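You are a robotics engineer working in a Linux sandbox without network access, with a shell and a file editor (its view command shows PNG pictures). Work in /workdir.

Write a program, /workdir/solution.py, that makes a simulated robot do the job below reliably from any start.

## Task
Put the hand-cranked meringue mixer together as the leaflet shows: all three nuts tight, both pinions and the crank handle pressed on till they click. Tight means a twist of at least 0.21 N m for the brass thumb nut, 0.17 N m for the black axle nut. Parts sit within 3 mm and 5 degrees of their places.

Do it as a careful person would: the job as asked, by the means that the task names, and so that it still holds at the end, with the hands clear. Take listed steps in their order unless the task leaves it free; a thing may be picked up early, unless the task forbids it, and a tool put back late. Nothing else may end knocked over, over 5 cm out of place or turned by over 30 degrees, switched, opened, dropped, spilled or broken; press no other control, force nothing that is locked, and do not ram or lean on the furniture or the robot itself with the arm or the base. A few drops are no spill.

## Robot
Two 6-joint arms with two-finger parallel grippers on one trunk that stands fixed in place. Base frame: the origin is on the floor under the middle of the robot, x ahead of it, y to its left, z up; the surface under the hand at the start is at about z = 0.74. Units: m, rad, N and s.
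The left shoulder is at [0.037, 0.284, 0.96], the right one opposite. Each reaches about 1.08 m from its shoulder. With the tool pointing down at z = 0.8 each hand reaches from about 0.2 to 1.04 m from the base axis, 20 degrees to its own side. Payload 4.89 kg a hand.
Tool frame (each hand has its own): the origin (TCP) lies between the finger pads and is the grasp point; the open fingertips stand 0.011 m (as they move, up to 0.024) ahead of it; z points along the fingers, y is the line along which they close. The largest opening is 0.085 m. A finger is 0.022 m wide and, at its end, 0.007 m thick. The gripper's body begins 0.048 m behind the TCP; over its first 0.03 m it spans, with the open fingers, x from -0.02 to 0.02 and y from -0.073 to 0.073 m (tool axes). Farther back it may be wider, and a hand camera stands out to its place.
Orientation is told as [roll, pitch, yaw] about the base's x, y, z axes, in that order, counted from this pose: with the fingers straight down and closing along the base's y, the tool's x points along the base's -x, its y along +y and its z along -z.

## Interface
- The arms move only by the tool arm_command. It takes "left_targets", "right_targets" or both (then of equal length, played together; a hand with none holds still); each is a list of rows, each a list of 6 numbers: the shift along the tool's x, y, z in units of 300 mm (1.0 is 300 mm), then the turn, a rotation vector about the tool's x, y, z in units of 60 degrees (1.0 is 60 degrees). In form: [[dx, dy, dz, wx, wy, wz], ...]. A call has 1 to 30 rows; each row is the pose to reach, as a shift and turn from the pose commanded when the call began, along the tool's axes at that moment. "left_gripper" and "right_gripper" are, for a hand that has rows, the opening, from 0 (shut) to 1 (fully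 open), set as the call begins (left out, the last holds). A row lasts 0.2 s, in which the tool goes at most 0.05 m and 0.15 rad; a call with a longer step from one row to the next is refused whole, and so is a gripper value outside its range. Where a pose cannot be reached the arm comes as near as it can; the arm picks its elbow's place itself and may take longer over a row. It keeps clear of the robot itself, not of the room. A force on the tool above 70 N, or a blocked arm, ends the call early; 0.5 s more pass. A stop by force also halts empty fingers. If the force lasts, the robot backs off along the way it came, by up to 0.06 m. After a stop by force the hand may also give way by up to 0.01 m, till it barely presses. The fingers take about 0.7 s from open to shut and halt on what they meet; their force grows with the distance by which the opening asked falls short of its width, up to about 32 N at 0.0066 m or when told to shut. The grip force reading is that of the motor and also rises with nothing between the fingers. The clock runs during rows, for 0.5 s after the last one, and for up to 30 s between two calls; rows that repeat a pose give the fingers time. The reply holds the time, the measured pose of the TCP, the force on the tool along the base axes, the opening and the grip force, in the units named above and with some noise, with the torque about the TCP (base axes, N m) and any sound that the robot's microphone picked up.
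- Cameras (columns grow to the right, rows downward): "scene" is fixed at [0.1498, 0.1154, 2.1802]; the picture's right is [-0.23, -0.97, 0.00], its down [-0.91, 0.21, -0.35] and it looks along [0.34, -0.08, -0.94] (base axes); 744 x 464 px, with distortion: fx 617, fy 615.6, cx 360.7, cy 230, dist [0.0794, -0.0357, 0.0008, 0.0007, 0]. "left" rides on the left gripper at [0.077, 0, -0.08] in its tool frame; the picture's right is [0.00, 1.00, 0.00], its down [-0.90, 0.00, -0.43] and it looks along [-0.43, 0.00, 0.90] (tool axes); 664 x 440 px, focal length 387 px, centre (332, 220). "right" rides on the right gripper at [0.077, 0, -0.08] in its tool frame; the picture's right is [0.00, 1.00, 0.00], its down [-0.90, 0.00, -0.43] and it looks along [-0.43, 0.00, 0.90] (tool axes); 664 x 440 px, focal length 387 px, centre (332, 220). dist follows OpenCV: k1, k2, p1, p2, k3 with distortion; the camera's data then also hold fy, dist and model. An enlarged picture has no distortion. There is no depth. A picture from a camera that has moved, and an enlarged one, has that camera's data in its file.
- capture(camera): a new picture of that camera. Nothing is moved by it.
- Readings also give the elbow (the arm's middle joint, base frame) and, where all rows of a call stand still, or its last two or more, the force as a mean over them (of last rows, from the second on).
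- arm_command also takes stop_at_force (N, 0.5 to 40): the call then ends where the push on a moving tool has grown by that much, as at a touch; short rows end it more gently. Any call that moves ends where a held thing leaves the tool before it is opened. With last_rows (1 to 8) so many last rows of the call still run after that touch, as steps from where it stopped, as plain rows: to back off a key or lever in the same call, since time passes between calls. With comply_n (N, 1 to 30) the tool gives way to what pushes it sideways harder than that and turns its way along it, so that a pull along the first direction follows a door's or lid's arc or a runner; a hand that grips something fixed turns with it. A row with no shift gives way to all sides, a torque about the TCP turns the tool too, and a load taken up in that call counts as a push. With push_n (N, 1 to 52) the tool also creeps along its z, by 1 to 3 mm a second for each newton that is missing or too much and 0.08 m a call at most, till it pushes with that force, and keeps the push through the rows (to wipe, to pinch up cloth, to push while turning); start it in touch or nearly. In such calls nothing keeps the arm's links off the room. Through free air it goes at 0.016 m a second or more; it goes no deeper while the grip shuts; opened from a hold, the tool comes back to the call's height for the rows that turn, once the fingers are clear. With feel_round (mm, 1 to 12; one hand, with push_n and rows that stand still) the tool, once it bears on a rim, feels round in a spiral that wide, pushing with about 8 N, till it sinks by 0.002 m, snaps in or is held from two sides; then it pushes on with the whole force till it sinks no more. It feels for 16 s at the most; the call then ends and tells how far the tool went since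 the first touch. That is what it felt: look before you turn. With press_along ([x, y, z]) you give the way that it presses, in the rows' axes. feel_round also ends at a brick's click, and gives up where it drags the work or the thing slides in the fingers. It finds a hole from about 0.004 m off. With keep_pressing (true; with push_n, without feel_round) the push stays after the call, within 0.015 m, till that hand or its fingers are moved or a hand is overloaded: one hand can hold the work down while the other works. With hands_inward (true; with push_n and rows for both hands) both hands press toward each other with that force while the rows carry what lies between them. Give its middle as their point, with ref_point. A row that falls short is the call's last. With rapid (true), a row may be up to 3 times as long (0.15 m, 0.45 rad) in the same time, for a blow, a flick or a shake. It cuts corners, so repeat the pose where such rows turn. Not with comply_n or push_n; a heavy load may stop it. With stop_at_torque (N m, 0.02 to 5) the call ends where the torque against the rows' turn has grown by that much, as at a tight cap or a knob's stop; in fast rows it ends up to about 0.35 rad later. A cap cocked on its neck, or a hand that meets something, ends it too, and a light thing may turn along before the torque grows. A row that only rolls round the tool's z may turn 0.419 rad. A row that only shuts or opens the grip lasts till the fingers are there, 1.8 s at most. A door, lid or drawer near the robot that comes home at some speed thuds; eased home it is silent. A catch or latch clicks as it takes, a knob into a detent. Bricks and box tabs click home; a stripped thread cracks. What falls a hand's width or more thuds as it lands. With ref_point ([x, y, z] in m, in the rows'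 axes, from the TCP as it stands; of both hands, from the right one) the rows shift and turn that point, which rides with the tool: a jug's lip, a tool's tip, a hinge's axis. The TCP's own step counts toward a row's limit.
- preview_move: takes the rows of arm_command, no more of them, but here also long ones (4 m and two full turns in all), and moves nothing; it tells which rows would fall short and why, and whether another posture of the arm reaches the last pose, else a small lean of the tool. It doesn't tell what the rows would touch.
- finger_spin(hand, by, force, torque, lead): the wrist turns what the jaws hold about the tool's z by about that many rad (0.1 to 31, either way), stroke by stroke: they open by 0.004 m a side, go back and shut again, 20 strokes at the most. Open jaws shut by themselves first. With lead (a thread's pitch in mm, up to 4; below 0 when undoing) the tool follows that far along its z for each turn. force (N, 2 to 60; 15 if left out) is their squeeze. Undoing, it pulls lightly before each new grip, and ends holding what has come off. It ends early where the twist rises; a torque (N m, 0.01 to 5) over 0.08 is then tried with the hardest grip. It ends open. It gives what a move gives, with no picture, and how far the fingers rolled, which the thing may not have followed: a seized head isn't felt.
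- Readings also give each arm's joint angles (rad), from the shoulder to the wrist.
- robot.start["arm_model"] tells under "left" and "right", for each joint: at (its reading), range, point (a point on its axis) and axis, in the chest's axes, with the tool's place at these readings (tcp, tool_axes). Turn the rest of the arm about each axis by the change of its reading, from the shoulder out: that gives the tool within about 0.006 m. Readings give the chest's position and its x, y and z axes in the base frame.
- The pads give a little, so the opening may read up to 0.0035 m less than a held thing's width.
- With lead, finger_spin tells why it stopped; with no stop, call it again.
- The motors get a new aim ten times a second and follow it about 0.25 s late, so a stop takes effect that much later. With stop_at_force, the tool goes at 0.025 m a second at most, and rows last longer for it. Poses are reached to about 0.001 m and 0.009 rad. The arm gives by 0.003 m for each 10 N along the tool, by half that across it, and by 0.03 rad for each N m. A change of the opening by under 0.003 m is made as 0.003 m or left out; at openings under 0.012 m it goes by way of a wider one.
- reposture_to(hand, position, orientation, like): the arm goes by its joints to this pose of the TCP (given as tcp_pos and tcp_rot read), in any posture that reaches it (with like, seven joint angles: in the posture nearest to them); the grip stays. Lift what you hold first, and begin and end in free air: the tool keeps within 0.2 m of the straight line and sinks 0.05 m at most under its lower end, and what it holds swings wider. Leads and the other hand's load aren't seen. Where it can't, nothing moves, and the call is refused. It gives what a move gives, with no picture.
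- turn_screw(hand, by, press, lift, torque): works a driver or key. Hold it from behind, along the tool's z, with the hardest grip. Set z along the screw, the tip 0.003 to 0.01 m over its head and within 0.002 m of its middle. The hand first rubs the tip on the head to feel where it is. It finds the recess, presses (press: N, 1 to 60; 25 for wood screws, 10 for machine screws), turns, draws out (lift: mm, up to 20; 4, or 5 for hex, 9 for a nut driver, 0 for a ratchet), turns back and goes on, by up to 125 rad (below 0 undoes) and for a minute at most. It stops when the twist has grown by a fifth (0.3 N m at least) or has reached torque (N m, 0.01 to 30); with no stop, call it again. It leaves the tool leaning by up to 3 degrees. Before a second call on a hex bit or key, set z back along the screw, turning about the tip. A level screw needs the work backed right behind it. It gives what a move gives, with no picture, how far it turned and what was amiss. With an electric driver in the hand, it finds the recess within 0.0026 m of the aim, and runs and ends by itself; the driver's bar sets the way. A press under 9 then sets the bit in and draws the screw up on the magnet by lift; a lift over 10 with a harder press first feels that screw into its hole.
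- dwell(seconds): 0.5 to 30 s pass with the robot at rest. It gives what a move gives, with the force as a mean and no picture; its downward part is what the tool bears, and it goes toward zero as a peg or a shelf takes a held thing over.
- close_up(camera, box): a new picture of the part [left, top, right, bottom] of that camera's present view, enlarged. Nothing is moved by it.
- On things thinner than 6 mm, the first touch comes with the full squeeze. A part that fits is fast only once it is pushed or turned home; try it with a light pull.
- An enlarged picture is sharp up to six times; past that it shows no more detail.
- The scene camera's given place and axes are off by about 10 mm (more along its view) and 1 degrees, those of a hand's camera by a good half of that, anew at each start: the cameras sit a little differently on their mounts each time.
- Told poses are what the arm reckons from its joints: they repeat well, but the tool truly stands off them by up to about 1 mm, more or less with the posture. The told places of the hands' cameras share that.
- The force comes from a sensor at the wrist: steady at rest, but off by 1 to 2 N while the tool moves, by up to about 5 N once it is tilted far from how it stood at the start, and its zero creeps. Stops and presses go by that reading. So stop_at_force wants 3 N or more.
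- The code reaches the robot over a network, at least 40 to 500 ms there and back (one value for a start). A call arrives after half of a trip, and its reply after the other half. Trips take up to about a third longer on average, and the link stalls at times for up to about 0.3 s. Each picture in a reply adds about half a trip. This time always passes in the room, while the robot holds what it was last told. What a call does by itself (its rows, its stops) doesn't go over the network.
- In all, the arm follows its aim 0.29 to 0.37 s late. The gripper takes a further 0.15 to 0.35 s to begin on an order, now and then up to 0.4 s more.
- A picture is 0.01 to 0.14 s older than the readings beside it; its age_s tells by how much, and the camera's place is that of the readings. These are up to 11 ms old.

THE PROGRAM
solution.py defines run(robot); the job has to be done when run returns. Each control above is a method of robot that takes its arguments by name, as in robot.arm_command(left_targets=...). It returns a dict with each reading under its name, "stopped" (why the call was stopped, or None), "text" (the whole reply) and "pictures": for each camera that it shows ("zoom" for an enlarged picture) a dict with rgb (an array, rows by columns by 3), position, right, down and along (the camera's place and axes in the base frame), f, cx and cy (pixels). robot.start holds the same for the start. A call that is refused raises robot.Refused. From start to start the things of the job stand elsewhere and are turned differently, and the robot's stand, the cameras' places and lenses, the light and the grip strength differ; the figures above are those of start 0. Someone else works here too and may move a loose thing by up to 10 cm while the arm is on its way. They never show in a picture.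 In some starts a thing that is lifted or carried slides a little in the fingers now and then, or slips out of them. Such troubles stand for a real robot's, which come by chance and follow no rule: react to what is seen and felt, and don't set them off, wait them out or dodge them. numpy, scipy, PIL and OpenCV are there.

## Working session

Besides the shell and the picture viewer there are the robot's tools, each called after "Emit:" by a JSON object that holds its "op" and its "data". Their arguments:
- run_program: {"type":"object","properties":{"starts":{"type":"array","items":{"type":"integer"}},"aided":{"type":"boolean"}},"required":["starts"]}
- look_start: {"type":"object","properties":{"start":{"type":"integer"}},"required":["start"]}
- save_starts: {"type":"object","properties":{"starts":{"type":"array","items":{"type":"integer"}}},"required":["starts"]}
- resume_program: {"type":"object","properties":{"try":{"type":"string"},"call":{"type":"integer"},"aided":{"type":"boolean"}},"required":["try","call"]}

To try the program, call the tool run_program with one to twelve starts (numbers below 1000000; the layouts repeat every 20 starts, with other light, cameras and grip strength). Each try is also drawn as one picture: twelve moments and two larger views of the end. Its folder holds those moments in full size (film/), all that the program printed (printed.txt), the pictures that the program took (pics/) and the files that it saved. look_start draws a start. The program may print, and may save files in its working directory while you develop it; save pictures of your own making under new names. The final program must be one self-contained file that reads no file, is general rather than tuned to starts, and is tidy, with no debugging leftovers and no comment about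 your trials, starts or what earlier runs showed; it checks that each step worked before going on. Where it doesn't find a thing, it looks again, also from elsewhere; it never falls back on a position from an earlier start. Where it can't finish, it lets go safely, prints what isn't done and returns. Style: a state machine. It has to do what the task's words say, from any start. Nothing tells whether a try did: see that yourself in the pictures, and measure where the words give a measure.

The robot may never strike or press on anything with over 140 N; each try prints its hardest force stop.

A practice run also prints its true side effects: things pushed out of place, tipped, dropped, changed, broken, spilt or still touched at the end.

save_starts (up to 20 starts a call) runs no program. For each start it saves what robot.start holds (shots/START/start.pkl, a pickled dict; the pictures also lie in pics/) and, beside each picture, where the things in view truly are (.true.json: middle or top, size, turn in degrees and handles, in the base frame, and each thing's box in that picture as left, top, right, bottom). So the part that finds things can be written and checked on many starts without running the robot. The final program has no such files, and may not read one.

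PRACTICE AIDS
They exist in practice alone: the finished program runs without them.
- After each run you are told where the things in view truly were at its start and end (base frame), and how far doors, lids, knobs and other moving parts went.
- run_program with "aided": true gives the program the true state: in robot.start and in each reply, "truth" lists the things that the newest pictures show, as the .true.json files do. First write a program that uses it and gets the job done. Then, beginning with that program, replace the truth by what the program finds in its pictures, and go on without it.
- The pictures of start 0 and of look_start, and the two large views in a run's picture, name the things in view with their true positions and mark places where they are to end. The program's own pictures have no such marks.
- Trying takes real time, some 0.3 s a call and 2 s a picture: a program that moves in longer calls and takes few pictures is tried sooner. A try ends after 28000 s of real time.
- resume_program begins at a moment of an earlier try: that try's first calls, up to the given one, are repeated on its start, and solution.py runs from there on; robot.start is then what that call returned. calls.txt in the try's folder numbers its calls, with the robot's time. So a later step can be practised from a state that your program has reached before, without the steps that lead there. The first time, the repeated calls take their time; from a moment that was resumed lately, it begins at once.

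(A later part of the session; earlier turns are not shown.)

Emit:
{"op": "resume_program", "data": {"try": "015_start58", "call": 150, "aided": true}}

```text
start 58: the program ran to its end; ended at 824 s after 65 calls; force stops 0; side effects: none; picture: runs/018_start58/film.png
truly, at the start (base frame, m): beater stand middle [0.605, -0.02, 0.801], turned -90.0 degrees; bowl ring middle [0.6, 0.185, 0.757], turned 90.0 degrees; copper bowl middle [0.529, 0.373, 0.787], turned 91.0 degrees; bridge middle [0.753, 0.13, 0.779], turned -76.0 degrees; balloon beater middle [0.714, -0.117, 0.789], turned 111.0 degrees; balloon beater middle [0.701, -0.205, 0.798], turned 19.0 degrees; spacer middle [0.57, -0.313, 0.755], turned 116.0 degrees; big gear middle [0.607, -0.411, 0.763], turned -18.0 degrees; washer middle [0.695, -0.265, 0.759], turned 90.0 degrees; brass thumb nut middle [0.679, -0.315, 0.756], turned -140.0 degrees; pinion middle [0.794, -0.119, 0.746], turned -166.0 degrees; brass thumb nut middle [0.549, -0.254, 0.756], turned 56.0 degrees; pinion middle [0.639, -0.238, 0.755], turned -167.0 degrees; black axle nut middle [0.811, -0.39, 0.757], turned 22.0 degrees; crank handle middle [0.79, -0.43, 0.759], turned 178.0 degrees; drying board middle [0.67, 0.26, 0.749], turned -90.0 degrees
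truly, at the end (base frame, m): beater stand middle [0.605, -0.02, 0.801], turned -90.0 degrees; bowl ring middle [0.605, -0.019, 0.764], turned 45.0 degrees; copper bowl middle [0.605, -0.018, 0.8], turned 70.0 degrees; bridge middle [0.621, -0.02, 0.87], turned -90.0 degrees; balloon beater middle [0.714, -0.117, 0.789], turned 111.0 degrees; balloon beater middle [0.701, -0.205, 0.798], turned 19.0 degrees; spacer middle [0.57, -0.313, 0.755], turned 116.0 degrees; washer middle [0.695, -0.265, 0.759], turned 90.0 degrees; brass thumb nut middle [0.605, -0.106, 0.857], turned 175.0 degrees; pinion middle [0.794, -0.119, 0.746], turned -166.0 degrees; brass thumb nut middle [0.549, -0.254, 0.756], turned 56.0 degrees; pinion middle [0.639, -0.238, 0.755], turned -167.0 degrees; black axle nut middle [0.811, -0.39, 0.757], turned 22.0 degrees; crank handle middle [0.79, -0.426, 0.759], turned 104.0 degrees; drying board middle [0.67, -0.3, 0.761], turned -90.0 degrees; leaflet middle [0.93, -0.02, 0.873], turned -90.0 degrees
[(-157.0, 0.864)]
0.04 25 15  [(73.0, 0.862)] 0.8848 ['fingers rolled: 14.835', 'strokes: 7']
0.04 25 15  [(-108.0, 0.858)] 0.8802 ['fingers rolled: 15.708', 'strokes: 6']
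0.04 25 15 t rose to the torque asked for [(-152.0, 0.857)] 0.8794 ['fingers rolled: 7.016', 'strokes: 5']
0.04 3 15 t rose to the torque asked for [(-152.0, 0.857)] 0.8786 ['fingers rolled: 0.0', 'strokes: 2']
0.08 3 15 t rose to the torque asked for [(-157.0, 0.857)] 0.8789 ['fingers rolled: 0.017', 'strokes: 2']
0.1 3 15 t rose to the torque asked for [(-158.0, 0.857)] 0.8778 ['fingers rolled: 0.0', 'strokes: 2']
0.13 3 15 t rose to the torque asked for [(-157.0, 0.857)] 0.878 ['fingers rolled: 0.017', 'strokes: 2']
0.16 3 15 t rose to the torque asked for [(-159.0, 0.857)] 0.8782 ['fingers rolled: 0.244', 'strokes: 2']
0.19 3 15 t rose to the torque asked for [(-164.0, 0.857)] 0.8782 ['fingers rolled: 0.017', 'strokes: 2']
0.22 3 15 t rose to the torque asked for [(-165.0, 0.857)] 0.8782 ['fingers rolled: 0.017', 'strokes: 2']
0.25 3 15 t rose to the torque asked for [(-168.0, 0.857)] 0.8782 ['fingers rolled: 0.0', 'strokes: 2']
0.28 3 15 t rose to the torque asked for [(-170.0, 0.857)] 0.8783 ['fingers rolled: 0.0', 'strokes: 2']
0.28 3 15 t rose to the torque asked for [(-174.0, 0.857)] 0.8784 ['fingers rolled: 0.017', 'strokes: 2']
0.35 3 15 t rose to the torque asked for [(-177.0, 0.857)] 0.8784 ['fingers rolled: 0.0', 'strokes: 2']
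0.42 3 15 t rose to the torque asked for [(-178.0, 0.857)] 0.8785 ['fingers rolled: 0.0', 'strokes: 2']
0.5 3 15 t rose to the torque asked for [(-178.0, 0.857)] 0.8785 ['fingers rolled: 0.0', 'strokes: 2']
0.6 3 15 t rose to the torque asked for [(-178.0, 0.857)] 0.8785 ['fingers rolled: 0.0', 'strokes: 2']
0.7 3 15  [(180.0, 0.857)] 0.8783 ['fingers rolled: 3.002', 'strokes: 5']
0.85 3 15 trokes slip, at about 0.81 N m [(177.0, 0.857)] 0.8779 ['fingers rolled: 2.286', 'strokes: 5']
1.0 3 15  [(176.0, 0.857)] 0.878 ['fingers rolled: 3.002', 'strokes: 3']
1.3 3 15  [(175.0, 0.857)] 0.8779 ['fingers rolled: 3.002', 'strokes: 2']
```

```bash
cd /workdir && ls dev && wc -l dev/s[0-9]_*.py
```

```text
a.py
b.py
base.py
build.sh
c.py
col.py
dbg.py
ed.py
geo.py
lib.py
mont.py
old1
old2
old3
old4
ov.py
s0_head.py
s1_arm.py
s2_cam.py
s3_shape.py
s4_parts.py
s5_fit.py
s6_find.py
s7_plan.py
s8_job.py
st.py
t_b.py
t_cal.py
t_col.py
t_lib.py
t_m1.py
t_m2.py
t_m3.py
t_res19.py
t_w.py
t_x.py
t_y.py
trace.py
x_cal.py
x_cal2.py
x_cal3.py
x_col.py
x_find.py
x_geo.py
x_hand.py
x_id.py
x_plan.py
x_stock.py
   111 dev/s0_head.py
   180 dev/s1_arm.py
    98 dev/s2_cam.py
   167 dev/s3_shape.py
    54 dev/s4_parts.py
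   153 dev/s5_fit.py
   315 dev/s6_find.py
   533 dev/s7_plan.py
   519 dev/s8_job.py
  2130 total
```

```bash
cd /workdir && cat dev/s8_job.py
```

```text
# ---------------------------------------------------------------- the job

@dataclass(frozen=True)
class Step:
    """A part's way onto its host (mm): it meets its guide at entry above the seat and stops at rest above it."""
    kind: str
    host: int
    seat: tuple
    entry: float
    rest: float = 0.0
    torque: float = 0.0
    lead: float = 0.0
    pressed: bool = False


# Hosts are counted as the mixer grows: the stand is 0, the first step's part 1.
STAND, BRIDGE, BEATERS, GEAR = 0, 3, (6, 7), 11
STEPS = (
    Step("ring", STAND, (0, 0, 16), 6),
    Step("bowl", STAND, (0, 0, 22), 10),
    Step("bridge", STAND, (0, 0, 102), 20),
    *(Step("thumb nut", STAND, (0, y, 110), 12, 8.2, torque=0.28, lead=1.25) for y in (-POST, POST)),
    *(Step("beater", BRIDGE, (0, y, -70), 78) for y in (SOCKET, -SOCKET)),
    *(Step("pinion", beater, (0, 0, 87.5), 11, 1.7, pressed=True) for beater in BEATERS),
    Step("spacer", BRIDGE, (AXLE, 0, 8), 48),
    Step("gear", BRIDGE, (AXLE, 0, 21), 35),
    Step("washer", BRIDGE, (AXLE, 0, 44), 12),
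    Step("cap nut", BRIDGE, (AXLE, 0, 47), 9, 6.6, torque=0.24, lead=1.0),
    Step("handle", GEAR, (CRANK, 0, 8), 20, 1.6, pressed=True),
)
TABLE = 0.74
HOVER = 0.045
PATIENCE, SEARCHES = 14, 8
TURNS_A_CALL = 2.7


def tour(hand, offset):
    """Tool poses from which one camera sees its half of the table and, aslant, the leaflet."""
    poses = []
    for yaw, lean, distance, target in ((0, -0.7, 0.42, (0.85, 0, 0.14)), (-0.9, -0.3, 0.4, (0.8, 0, 0.04)),
                                        (-1.5, 0, 0.38, (0.74, 0, 0.04)), (0, 0, 0.36, (0.78, 0, 0.04)),
                                        (0.9, -0.3, 0.38, (0.78, -0.03 * hand.side, 0.04)),
                                        (0, -0.35, 0.42, (0.82, 0, 0.06))):
        R = tool_axes(yaw * hand.side, lean)
        line = R @ CAMERA_ON_TOOL.R @ (0, -np.sin(0.1), np.cos(0.1))
        poses.append(Pose(Z * TABLE + target - line * distance - R @ CAMERA_ON_TOOL.p, R))
    for x, y in ((0.76, 0.34), (0.63, 0.18), (0.5, 0.36), (0.37, 0.2)):
        poses.append(Pose((x, y * hand.side, TABLE + 0.3), tool_axes()))
    return [Pose(pose.p + offset[:3], turn(Z * offset[3]) @ pose.R) for pose in poses]


class State(Enum):
    SURVEY = auto()
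    FIND = auto()
    PICK = auto()
    CARRY = auto()
    SEAT = auto()
    SET_DOWN = auto()
    CHECK = auto()
    TIGHTEN = auto()
    PRESS = auto()
    ADVANCE = auto()
    RECOVER = auto()
    GIVE_UP = auto()
    PARK = auto()
    END = auto()


class Job:
    """The state machine: each state is the method of its name, and returns the next state."""

    def __init__(self, robot):
        readings = dict(robot.start)
        self.hands = [Hand(robot, name, readings) for name in ("left", "right")]
        self.hand, self.bench = self.hands[0], Bench(TABLE)
        self.done = self.surveys = self.troubles = self.searches = self.attempts = 0
        self.part = self.grasp = self.trouble = None
        self.random = np.random.default_rng(0)

    def run(self):
        state = State.SURVEY
        while state is not State.END:
            try:
                state = getattr(self, state.name.lower())()
            except (Trouble, cv2.error, ValueError) as trouble:
                self.trouble, self.troubles = trouble, self.troubles + 1
                state = State.RECOVER if self.troubles <= PATIENCE else State.GIVE_UP

    # ------------------------------------------------------------ what the states share

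    @property
    def step(self):
        return STEPS[self.done]

    @property
    def host(self):
        return self.bench.mixer[self.step.host]

    @property
    def placed(self):
        return len(self.bench.mixer) > self.done + 1

    def seat_pose(self, above=0.0):
        """The present step's seat, or a pose so many mm above it."""
        pose = self.host.pose
        return Pose(pose(np.array(self.step.seat) * MM) + Z * above * MM, standing(pose).R)

    def height(self):
        """How far the part in the fingers is above the place where it comes to rest."""
        return (self.hand.carried.pose.p - self.seat_pose(self.step.rest).p)[2]

    def obstacles(self, without=None):
        return Obstacles(self.hand, self.bench, [t for t in self.bench.things if t is not without])

    def use(self, hand):
        """Changes to a hand; the other one gets out of its way."""
        if hand is not self.hand:
            self.travel(parking(self.hand))
            self.hand = hand

    def travel(self, goal, gently=False):
        """Goes round what is known to a pose; gently, it feels its way along the last leg."""
        hand = self.hand
        legs = self.obstacles().route(goal, hand.load, 0.022 if hand.load else 0.04)
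        last = legs.pop() + [goal] if gently else []
        reply = hand.play(sum(legs, []) + [goal] * (0 if gently else 1))
        if last and not (reply and reply["stopped"]):
            reply = hand.play(last, stop_at_force=7)
        self.check_load()
        if reply["stopped"]:
            raise Lost(f"the {hand.name} hand was stopped on its way: {reply['stopped']}")
        if norm(hand.pose.p - goal.p) > 0.008:
            raise Trouble(f"the {hand.name} hand did not get to {goal.p.round(3)}")

    def check_load(self):
        hand = self.hand
        if hand.load and hand.opening < max(0.4 * GRIPS[hand.load.kind].width - 1, 0.7) * MM:
            kind, hand.load = hand.load.kind, None
            raise Lost(f"the {kind} slipped out of the fingers")

    def sight(self, point=None, radius=1.0):
        return Sight(self.hand.look(point, radius), self.hand.tone)

    def screens(self, sights, point, radius, without):
        eyes = [sight.view.camera.p for sight in sights]
        return self.bench.screens(eyes, point, radius, [without]) + [self.hand.carried] * bool(self.hand.load)

    def look_again(self, thing, spring, point=None, radius=None):
        """A new fit of a thing that should be where it is thought to be."""
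        point = thing.heart if point is None else point
        radius = radius or thing.shape.paint_reach + 0.008
        sight = self.sight(point, radius)
        return refit(thing.kind, thing.pose, sight, self.screens([sight], point, 1.5 * radius, thing), spring)

    def look_at_load(self):
        """Measures how the part lies in the fingers."""
        hand, part = self.hand, self.hand.carried
        sight = self.sight(part.heart, part.shape.paint_reach + 0.006)
        tool = sight.view.tool
        fit = fit_in_hand(part.kind, tool @ hand.taken, sight)
        if not fit.as_expected:
            raise Askew(f"cannot make out how the {part.kind} lies in the fingers")
        hand.load.pose = tool.inv @ fit.pose
        if norm(hand.load.heart - hand.taken(part.shape.heart)) > 3 * MM or hand.load.pose.axis @ hand.taken.axis < 0.997:
            hand.taken = hand.load.pose

    def look_at_host(self):
        """Measures where the part's guide is; where the fingers hide it, the mixer's frame tells."""
        guide, frame = self.seat_pose(min(self.step.entry, 20)).p, self.bench.mixer[min(self.step.host, BRIDGE)]
        for thing, point, radius in ((self.host, guide, max(0.045, 1.4 * SHAPES[self.step.kind].paint_reach)),
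                                     (frame, frame.heart, 0.115)):
            loose = {"beater": (0.02, 0.02, 0.01), "gear": (0.01, 0.01, 0.2)}.get(thing.kind, (0.002, 0.002, 0.03))
            spring = stiffness((0.003, 0.003, 0.0005), loose, lever=thing.heart - thing.pose.p)
            fit = self.look_again(thing, spring, point, radius)
            if fit.as_expected and fit.count > 30:
                if thing.kind in ("stand", "bridge"):
                    self.bench.move_mixer(thing.pose, fit.pose)
                else:
                    thing.pose = fit.pose
                return
        raise Lost(f"the {self.host.kind} is not where it was")

    def sits(self, pose):
        """Whether a part at this pose is on its seat, or no higher than where it comes to rest."""
        step, seat, heart = self.step, self.seat_pose(), SHAPES[self.step.kind].heart
        off, tilt = (pose(heart) - seat(heart)) / MM, 0.06 if step.kind in ("ring", "bowl") else 0.13
        turned = step.kind == "bridge" and angle_between(pose.R[:, 0], seat.R[:, 0]) > tilt
        return norm(off[:2]) < 2.8 and -3.5 < off[2] < step.rest + 3 and pose.axis[2] > np.cos(tilt) and not turned

    def let_go(self):
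        """Opens the fingers and draws them back, clear of the part."""
        hand, part = self.hand, self.hand.carried
        hand.grip(release_opening(part.kind))
        hand.load, self.part = None, Thing(part.kind, part.shape, part.pose, 1 * MM)
        self.bench.loose.append(self.part)
        self.withdraw(self.part)

    def withdraw(self, thing):
        hand = self.hand
        behind = -hand.pose.inv(thing.points)[:, 2].min() if thing.kind != "bridge" else 0.0
        hand.retreat(max(HOVER, behind + fingertip(hand.opening) + 0.012), (-hand.pose.axis, Z))

    def come_down_on(self, thing, tip, opening):
        """Brings the upright tool down over a part of the mixer till the fingertips are at this point."""
        obstacles = self.obstacles(thing)
        tools = [Pose(tip + Z * fingertip(opening), tool_axes(yaw)) for yaw in np.arange(-4, 5) * np.pi / 8]
        tool = min(tools, key=lambda t: obstacles.crowding(t, opening) + 3 * yaw_cost(t.R))
        self.hand.grip(opening)
        self.travel(tool.shifted(Z * 0.025), gently=True)
        self.hand.move(tool.shifted(Z * 0.02))
        return tool

    # ------------------------------------------------------------ the states

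    def survey(self):
        """Looks the whole table over with both cameras, which the first round also calibrates."""
        bench, carrier = self.bench, self.hand
        offset = self.random.uniform(-1, 1, 4) * (0.04, 0.06, 0.02, 0.4) * bool(self.surveys)
        self.surveys += 1
        if self.surveys == 1:
            self.hand = self.hands[1]
        views, features = [], []
        for hand in sorted(self.hands, key=lambda h: h is not carrier):
            self.use(hand)
            if not hand.load:
                hand.grip(FULL_OPENING)
            taken = []
            for pose in tour(hand, offset):
                if self.obstacles().can_reach(pose, hand.load):
                    self.travel(pose)
                    taken.append((hand.look(), hand.carried))
            if bench.leaflet is None:
                features.append(hand.calibrate([view for view, _ in taken]))
            views += [(hand, view, load) for view, load in taken]
        if features:
            bench.leaflet = find_leaflet(np.concatenate(features), TABLE)
        sights = [Sight(view, hand.tone, [bench.leaflet] + [load] * bool(load)) for hand, view, load in views]
        if features:
            bench.find_edges(sights)
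        waiting = STEPS[len(bench.mixer[1:]) + bool(carrier.load):]
        seat = self.seat_pose(self.step.rest).p[2] if bench.mixer else bench.table
        bench.take_stock(sights, [step.kind for step in waiting], seat)
        if carrier.load:
            self.use(carrier)
        return self.resume()

    def resume(self):
        if self.hand.load:
            return State.CARRY
        if not self.placed:
            return State.FIND
        return State.TIGHTEN if self.step.torque else State.PRESS if self.step.pressed else State.ADVANCE

    def find(self):
        """Looks closely at the next part and its neighbours from two sides, and chooses a grasp."""
        bench, kind = self.bench, self.step.kind
        parts = sorted((t for t in bench.loose if t.kind == kind), key=lambda t: (t is not self.part, -t.pose.axis[2]))
        if not parts:
            raise Lost(f"no {kind} is to be seen")
        part = self.part = parts[-1] if self.troubles % 3 == 2 else parts[0]
        side = part.heart[1] - bench.mixer[STAND].pose.p[1] + 0.06 * self.hand.side
        hands = sorted(self.hands, key=lambda hand: -hand.side * side)
        hand, poses = next(((h, p) for h in hands if (p := lookouts(bench, h, part))), (None, None))
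        if hand is None:
            bench.refuted.append((kind, part.heart))
            raise Lost(f"there is no place to see the {kind} from")
        self.use(hand)
        hand.grip(FULL_OPENING)
        sights = {thing: [] for thing in (*bench.neighbours(part), part)}
        for pose in poses:
            self.travel(pose)
            for thing in sights:
                sights[thing].append(self.sight(thing.heart, thing.shape.paint_reach + 0.014))
        for thing, pair in sights.items():
            screens = self.screens(pair, thing.heart, thing.shape.paint_reach, thing)
            fit = recognise(thing.kind, thing.pose, pair, screens)
            if fit and fit.sound:
                thing.pose, thing.margin = fit.pose, 0.8 * MM
            elif thing is part:
                bench.refuted.append((kind, part.heart))
                raise Lost(f"the {kind} is not where it was")
        if GRIPS[kind].reversible and part.pose.axis[2] < 0:
            part.pose = part.pose @ Pose(Z * part.shape.height, turn(X * np.pi))
        if self.sits(part.pose):
            return self.accept(part.pose)
        return self.choose_grasp(sorted(hands, key=lambda h: h is not hand))

    def choose_grasp(self, hands):
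        plans, step = [], self.step
        self.attempts += 1
        if self.attempts % 5 == 0:
            raise Trouble(f"the {step.kind} has been taken up several times to no avail")
        for hand in hands:
            spots = self.bench.free_spots(hand, self.part, self.part.heart)
            cost, grasp = plan_grasp(self.bench, hand, self.part, self.seat_pose(step.rest + 1.5), step.entry * MM, spots,
                                     lambda: self.random.uniform(0, 0.4 * self.troubles))
            plans.append((cost + 1.5 * len(plans), hand, grasp))
            if cost < 3:
                break
        cost, hand, self.grasp = min(plans, key=lambda plan: plan[0])
        if cost == np.inf:
            raise Lost(f"there is no room to grasp the {step.kind}")
        self.use(hand)
        return State.PICK

    def pick(self):
        """Looks once more from just above the part, takes it and lifts it clear."""
        hand, part, grasp, grip = self.hand, self.part, self.grasp, GRIPS[self.part.kind]
        back = -grasp.tool.axis * HOVER
        hand.grip(grasp.opening)
        self.travel(grasp.tool.shifted(back), gently=True)
        fit = self.look_again(part, stiffness(0.002, (0.03, 0.03, 0.03), lever=part.heart - part.pose.p))
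        moved = fit.pose(part.shape.heart) - part.heart
        if not fit.as_expected or norm(moved) > 5 * MM:
            raise Trouble(f"the {part.kind} has moved")
        tool = grasp.tool.shifted(moved * (1, 1, 0))
        hand.move(tool.shifted(back * 0.9), rest=1)
        touched = hand.move(tool, step=0.005, stop_at_force=5)["stopped"]
        if (tool.p - hand.pose.p) @ tool.axis > 3 * MM:
            raise Trouble(f"the fingers met something on their way to the {part.kind}")
        short = grasp.held.p[2] - fingertip(grip.width * MM)
        if grip.thin and short > 0 and not touched:
            hand.shift(tool.axis * (short + 4 * MM), step=0.001, stop_at_force=4)
        elif touched and not grip.thin:
            hand.shift(-tool.axis * 0.8 * MM, rest=1)
        held = hand.pose.inv @ tool @ grasp.held
        hand.grip((grip.width - 2.5) * MM if grip.thin else 0)
        if not -5.5 < hand.opening / MM - grip.width < 4.5:
            hand.grip(grasp.opening)
            raise Trouble(f"the fingers did not shut on the {part.kind} as they should")
        centred, tipping = held.shifted(Y * (grasp.held.p - held.p)), turn(X * np.sign(held.p[1]) * grip.flare)
        hand.taken = centred.turned_about(Z * pad_middle(hand.opening), tipping)
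        hand.load = Thing(part.kind, part.shape, hand.taken)
        self.bench.loose.remove(part)
        hand.shift(Z * (0.05 if part.kind == "beater" else 0.03), step=0.008, rest=3, opening=0)
        self.check_load()
        self.look_at_load()
        return State.CARRY

    def carry(self):
        """Brings the part over its seat and lines it up by what the camera shows of both."""
        hand, step = self.hand, self.step
        cost, tool = onto_seat(self.obstacles(), hand.load, self.seat_pose(step.rest + 1.5), step.entry * MM)
        if cost == np.inf:
            return State.SET_DOWN
        self.travel(tool.shifted(Z * (step.entry - step.rest + 11) * MM), gently=True)
        for _ in range(5):
            self.look_at_load()
            self.look_at_host()
            tool = lined_up(hand.pose, hand.load, self.seat_pose(step.entry + 12))
            if norm((tool.p - hand.pose.p)[:2]) < 1.5 * MM and norm(rotvec(tool.R @ hand.pose.R.T)) < 0.025:
                return State.SEAT
            if onto_seat(self.obstacles(), hand.load, self.seat_pose(step.rest + 1.5), step.entry * MM)[0] == np.inf:
                return State.SET_DOWN
            self.travel(tool)
        raise Trouble(f"the {step.kind} does not line up with its seat")

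    def seat(self):
        """Lowers the part till it bears, feeling for the way in where it catches, and lets go."""
        hand, step = self.hand, self.step
        hand.snaps = 0
        hand.move(lined_up(hand.pose, hand.load, self.seat_pose(step.entry + 4)), step=0.004)
        hand.move(lined_up(hand.pose, hand.load, self.seat_pose(step.entry + 3)))
        slack = min(4.5 if step.kind == "washer" else 2.5, 0.55 * (step.entry - step.rest))
        for force, feel in ((4, 0), (7, 0), (6, 3), (9, 0), (6, 5)):
            if feel:
                down = [float(v) for v in -Z @ hand.pose.R]
                felt = hand.play([hand.pose] * 2, push_n=9, feel_round=feel, press_along=down)["stopped"] or ""
                slack += 1.5 * ("two sides" in felt)
            hand.shift(-Z * (self.height() + 4 * MM), step=0.003, stop_at_force=force)
            self.check_load()
            if force == 7 and self.height() > slack * MM:
                with suppress(Askew):
                    self.look_at_load()
            if self.height() < slack * MM:
                self.let_go()
                return State.CHECK
        raise Trouble(f"the {step.kind} sticks {self.height() / MM:.0f} mm above its seat")

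    def set_down(self):
        """Stands the part on a bare place, to take it anew."""
        hand = self.hand
        spots = self.bench.free_spots(hand, hand.load, hand.carried.heart)
        tool = onto_table(self.obstacles(), hand.load, spots)[1]
        if tool is None:
            raise Trouble(f"there is no room to set the {hand.load.kind} down")
        ground = (tool @ hand.load.pose)(hand.load.shape.corners)[:, 2].min()
        self.travel(tool.shifted(Z * 0.025), gently=True)
        if not isinstance(self.trouble, Askew):
            self.look_at_load()
        self.trouble = None
        hand.move(resting(hand.pose.R, hand.load, hand.carried.heart, ground + 0.008), step=0.01)
        hand.shift(-Z * 0.025, step=0.002, stop_at_force=4)
        self.let_go()
        return State.FIND

    def check(self):
        """Looks whether the part has stayed on its seat; in doubt, and for the bowl's tilt, it takes two views."""
        part, step = self.part, self.step
        part.pose = Pose(self.seat_pose(step.rest).p, standing(part.pose).R)
        if part.kind == "bowl":
            return State.FIND
        fit = self.look_again(part, stiffness((0.001, 0.001, 0.003), (0.05, 0.05, 0.1), lever=part.heart - part.pose.p))
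        return self.accept(fit.pose) if fit.sound and self.sits(fit.pose) else State.FIND

    def accept(self, pose):
        """Counts the part as one of the mixer's."""
        part, seat = self.part, self.seat_pose(self.step.rest)
        part.pose, part.margin = Pose(seat.p, seat.R if part.kind == "bridge" else standing(pose).R), 0.5 * MM
        self.bench.loose.remove(part)
        self.bench.mixer.append(part)
        return self.resume()

    def tighten(self):
        """Spins the nut down till the twist is reached, and looks whether it is down."""
        hand, step, nut = self.hand, self.step, self.bench.mixer[-1]
        opening = release_opening(step.kind)
        tool = self.come_down_on(nut, nut.pose.p + Z * (4 * MM + fingertip(opening - 0.011) - fingertip(opening)), opening)
        if hand.move(tool, step=0.004, stop_at_force=5)["stopped"]:
            raise Lost(f"the fingers met something on their way to the {step.kind}")
        thread = nut.pose.p[2] - self.seat_pose().p[2]
        for calls in range(1, 7):
            reply = hand.call("finger_spin", hand=hand.name, by=25, force=15, torque=step.torque, lead=step.lead)
            if reply["stopped"]:
                break
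            sunk = min(calls * TURNS_A_CALL * step.lead * MM, thread)
            hand.move(Pose(tool.p - Z * sunk, hand.pose.R), step=0.004, stop_at_force=5)
        self.withdraw(nut)
        height = self.measure_height(nut)
        if "torque asked" not in (reply["stopped"] or "") or height > 1.5 * MM:
            raise Trouble(f"the {step.kind} is not tight")
        return State.ADVANCE

    def press(self):
        """Presses the part on with the fingertips, harder and harder till it clicks."""
        hand, part = self.hand, self.bench.mixer[-1]
        if not hand.snaps:
            tool = self.come_down_on(part, part.pose(Z * part.shape.height), 0.011 if part.kind == "pinion" else 0.0)
            if not hand.move(tool.shifted(-Z * 0.005), step=0.003, stop_at_force=4)["stopped"]:
                hand.shift(-Z * 0.003, step=0.002, stop_at_force=4)
            for force in (12, 20, 28, 36, 44, 52):
                if not hand.snaps:
                    hand.play([hand.pose] * 8, push_n=force)
            hand.shift(Z * 0.012, step=0.004, rest=0)
            hand.grip(0.04)
            self.withdraw(part)
        if self.measure_height(part) > 2 * MM or not hand.snaps:
            raise Trouble(f"the {part.kind} has not clicked on")
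        return State.ADVANCE

    def measure_height(self, part):
        """How far the part that was placed last is above its seat; if it has gone, it counts as loose again."""
        self.look_at_host()
        part.pose = Pose(self.seat_pose().p, part.pose.R)
        fit = self.look_again(part, stiffness((0.0004, 0.0004, 0.005), (0.02, 0.02, 0.3)))
        if not fit.as_expected:
            self.bench.loose.append(self.bench.mixer.pop())
            raise Trouble(f"the {part.kind} is not to be seen on its seat")
        part.pose = Pose([*part.pose.p[:2], max(fit.pose.p[2], part.pose.p[2])], standing(fit.pose).R)
        return part.pose.p[2] - self.seat_pose().p[2]

    def advance(self):
        """Goes on to the next step; the crank pin may have gone round with the cap nut."""
        if self.step.kind == "cap nut":
            gear = self.bench.mixer[GEAR]
            gear.pose = self.look_again(gear, stiffness(0.001, (0.01, 0.01, 0.1))).pose
        self.done, self.part = self.done + 1, None
        self.troubles = self.searches = self.attempts = 0
        return State.FIND if self.done < len(STEPS) else State.PARK

    def recover(self):
        """Backs out into free air and takes the step up again."""
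        print(f"Trying again: {self.trouble}.")
        with suppress(Trouble):
            self.back_out()
        self.use(next((hand for hand in self.hands if hand.load), self.hand))
        if isinstance(self.trouble, Lost) or not self.bench.mixer:
            self.searches += 1
            return State.SURVEY if self.searches <= SEARCHES else State.GIVE_UP
        if self.hand.load and (isinstance(self.trouble, Askew) or self.troubles % 3 == 0):
            return State.SET_DOWN
        return self.resume()

    def back_out(self):
        hand = self.hand
        if not hand.load and hand.pose.p[2] < self.bench.table + 0.25:
            hand.retreat(HOVER, (-hand.pose.axis, Z))
        near = [t for t in self.bench.mixer if norm((t.points - hand.pose.p)[:, :2]).min() < 0.08]
        top = max([t.points[:, 2].max() for t in near], default=self.bench.table + BOARD)
        lowest = hand.carried.points[:, 2].min() if hand.load else hand.pose.p[2] - 0.03
        if lowest < top + 0.015:
            hand.retreat(top + 0.02 - lowest, [Z])

    def give_up(self):
        """Sets down what is held and tells what is left."""
        print(f"Giving up: {self.trouble}.")
        print("Not done: " + ", ".join(step.kind for step in STEPS[self.done:]) + ".")
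        with suppress(Trouble):
            self.back_out()
        for hand in self.hands:
            if hand.load:
                with suppress(Trouble):
                    self.use(hand)
                    self.set_down()
        return State.PARK

    def park(self):
        for self.hand in sorted(self.hands, key=lambda hand: hand is not self.hand):
            with suppress(Trouble):
                self.travel(parking(self.hand))
        if self.done == len(STEPS):
            print("The mixer is assembled.")
        return State.END


def run(robot):
    Job(robot).run()
```

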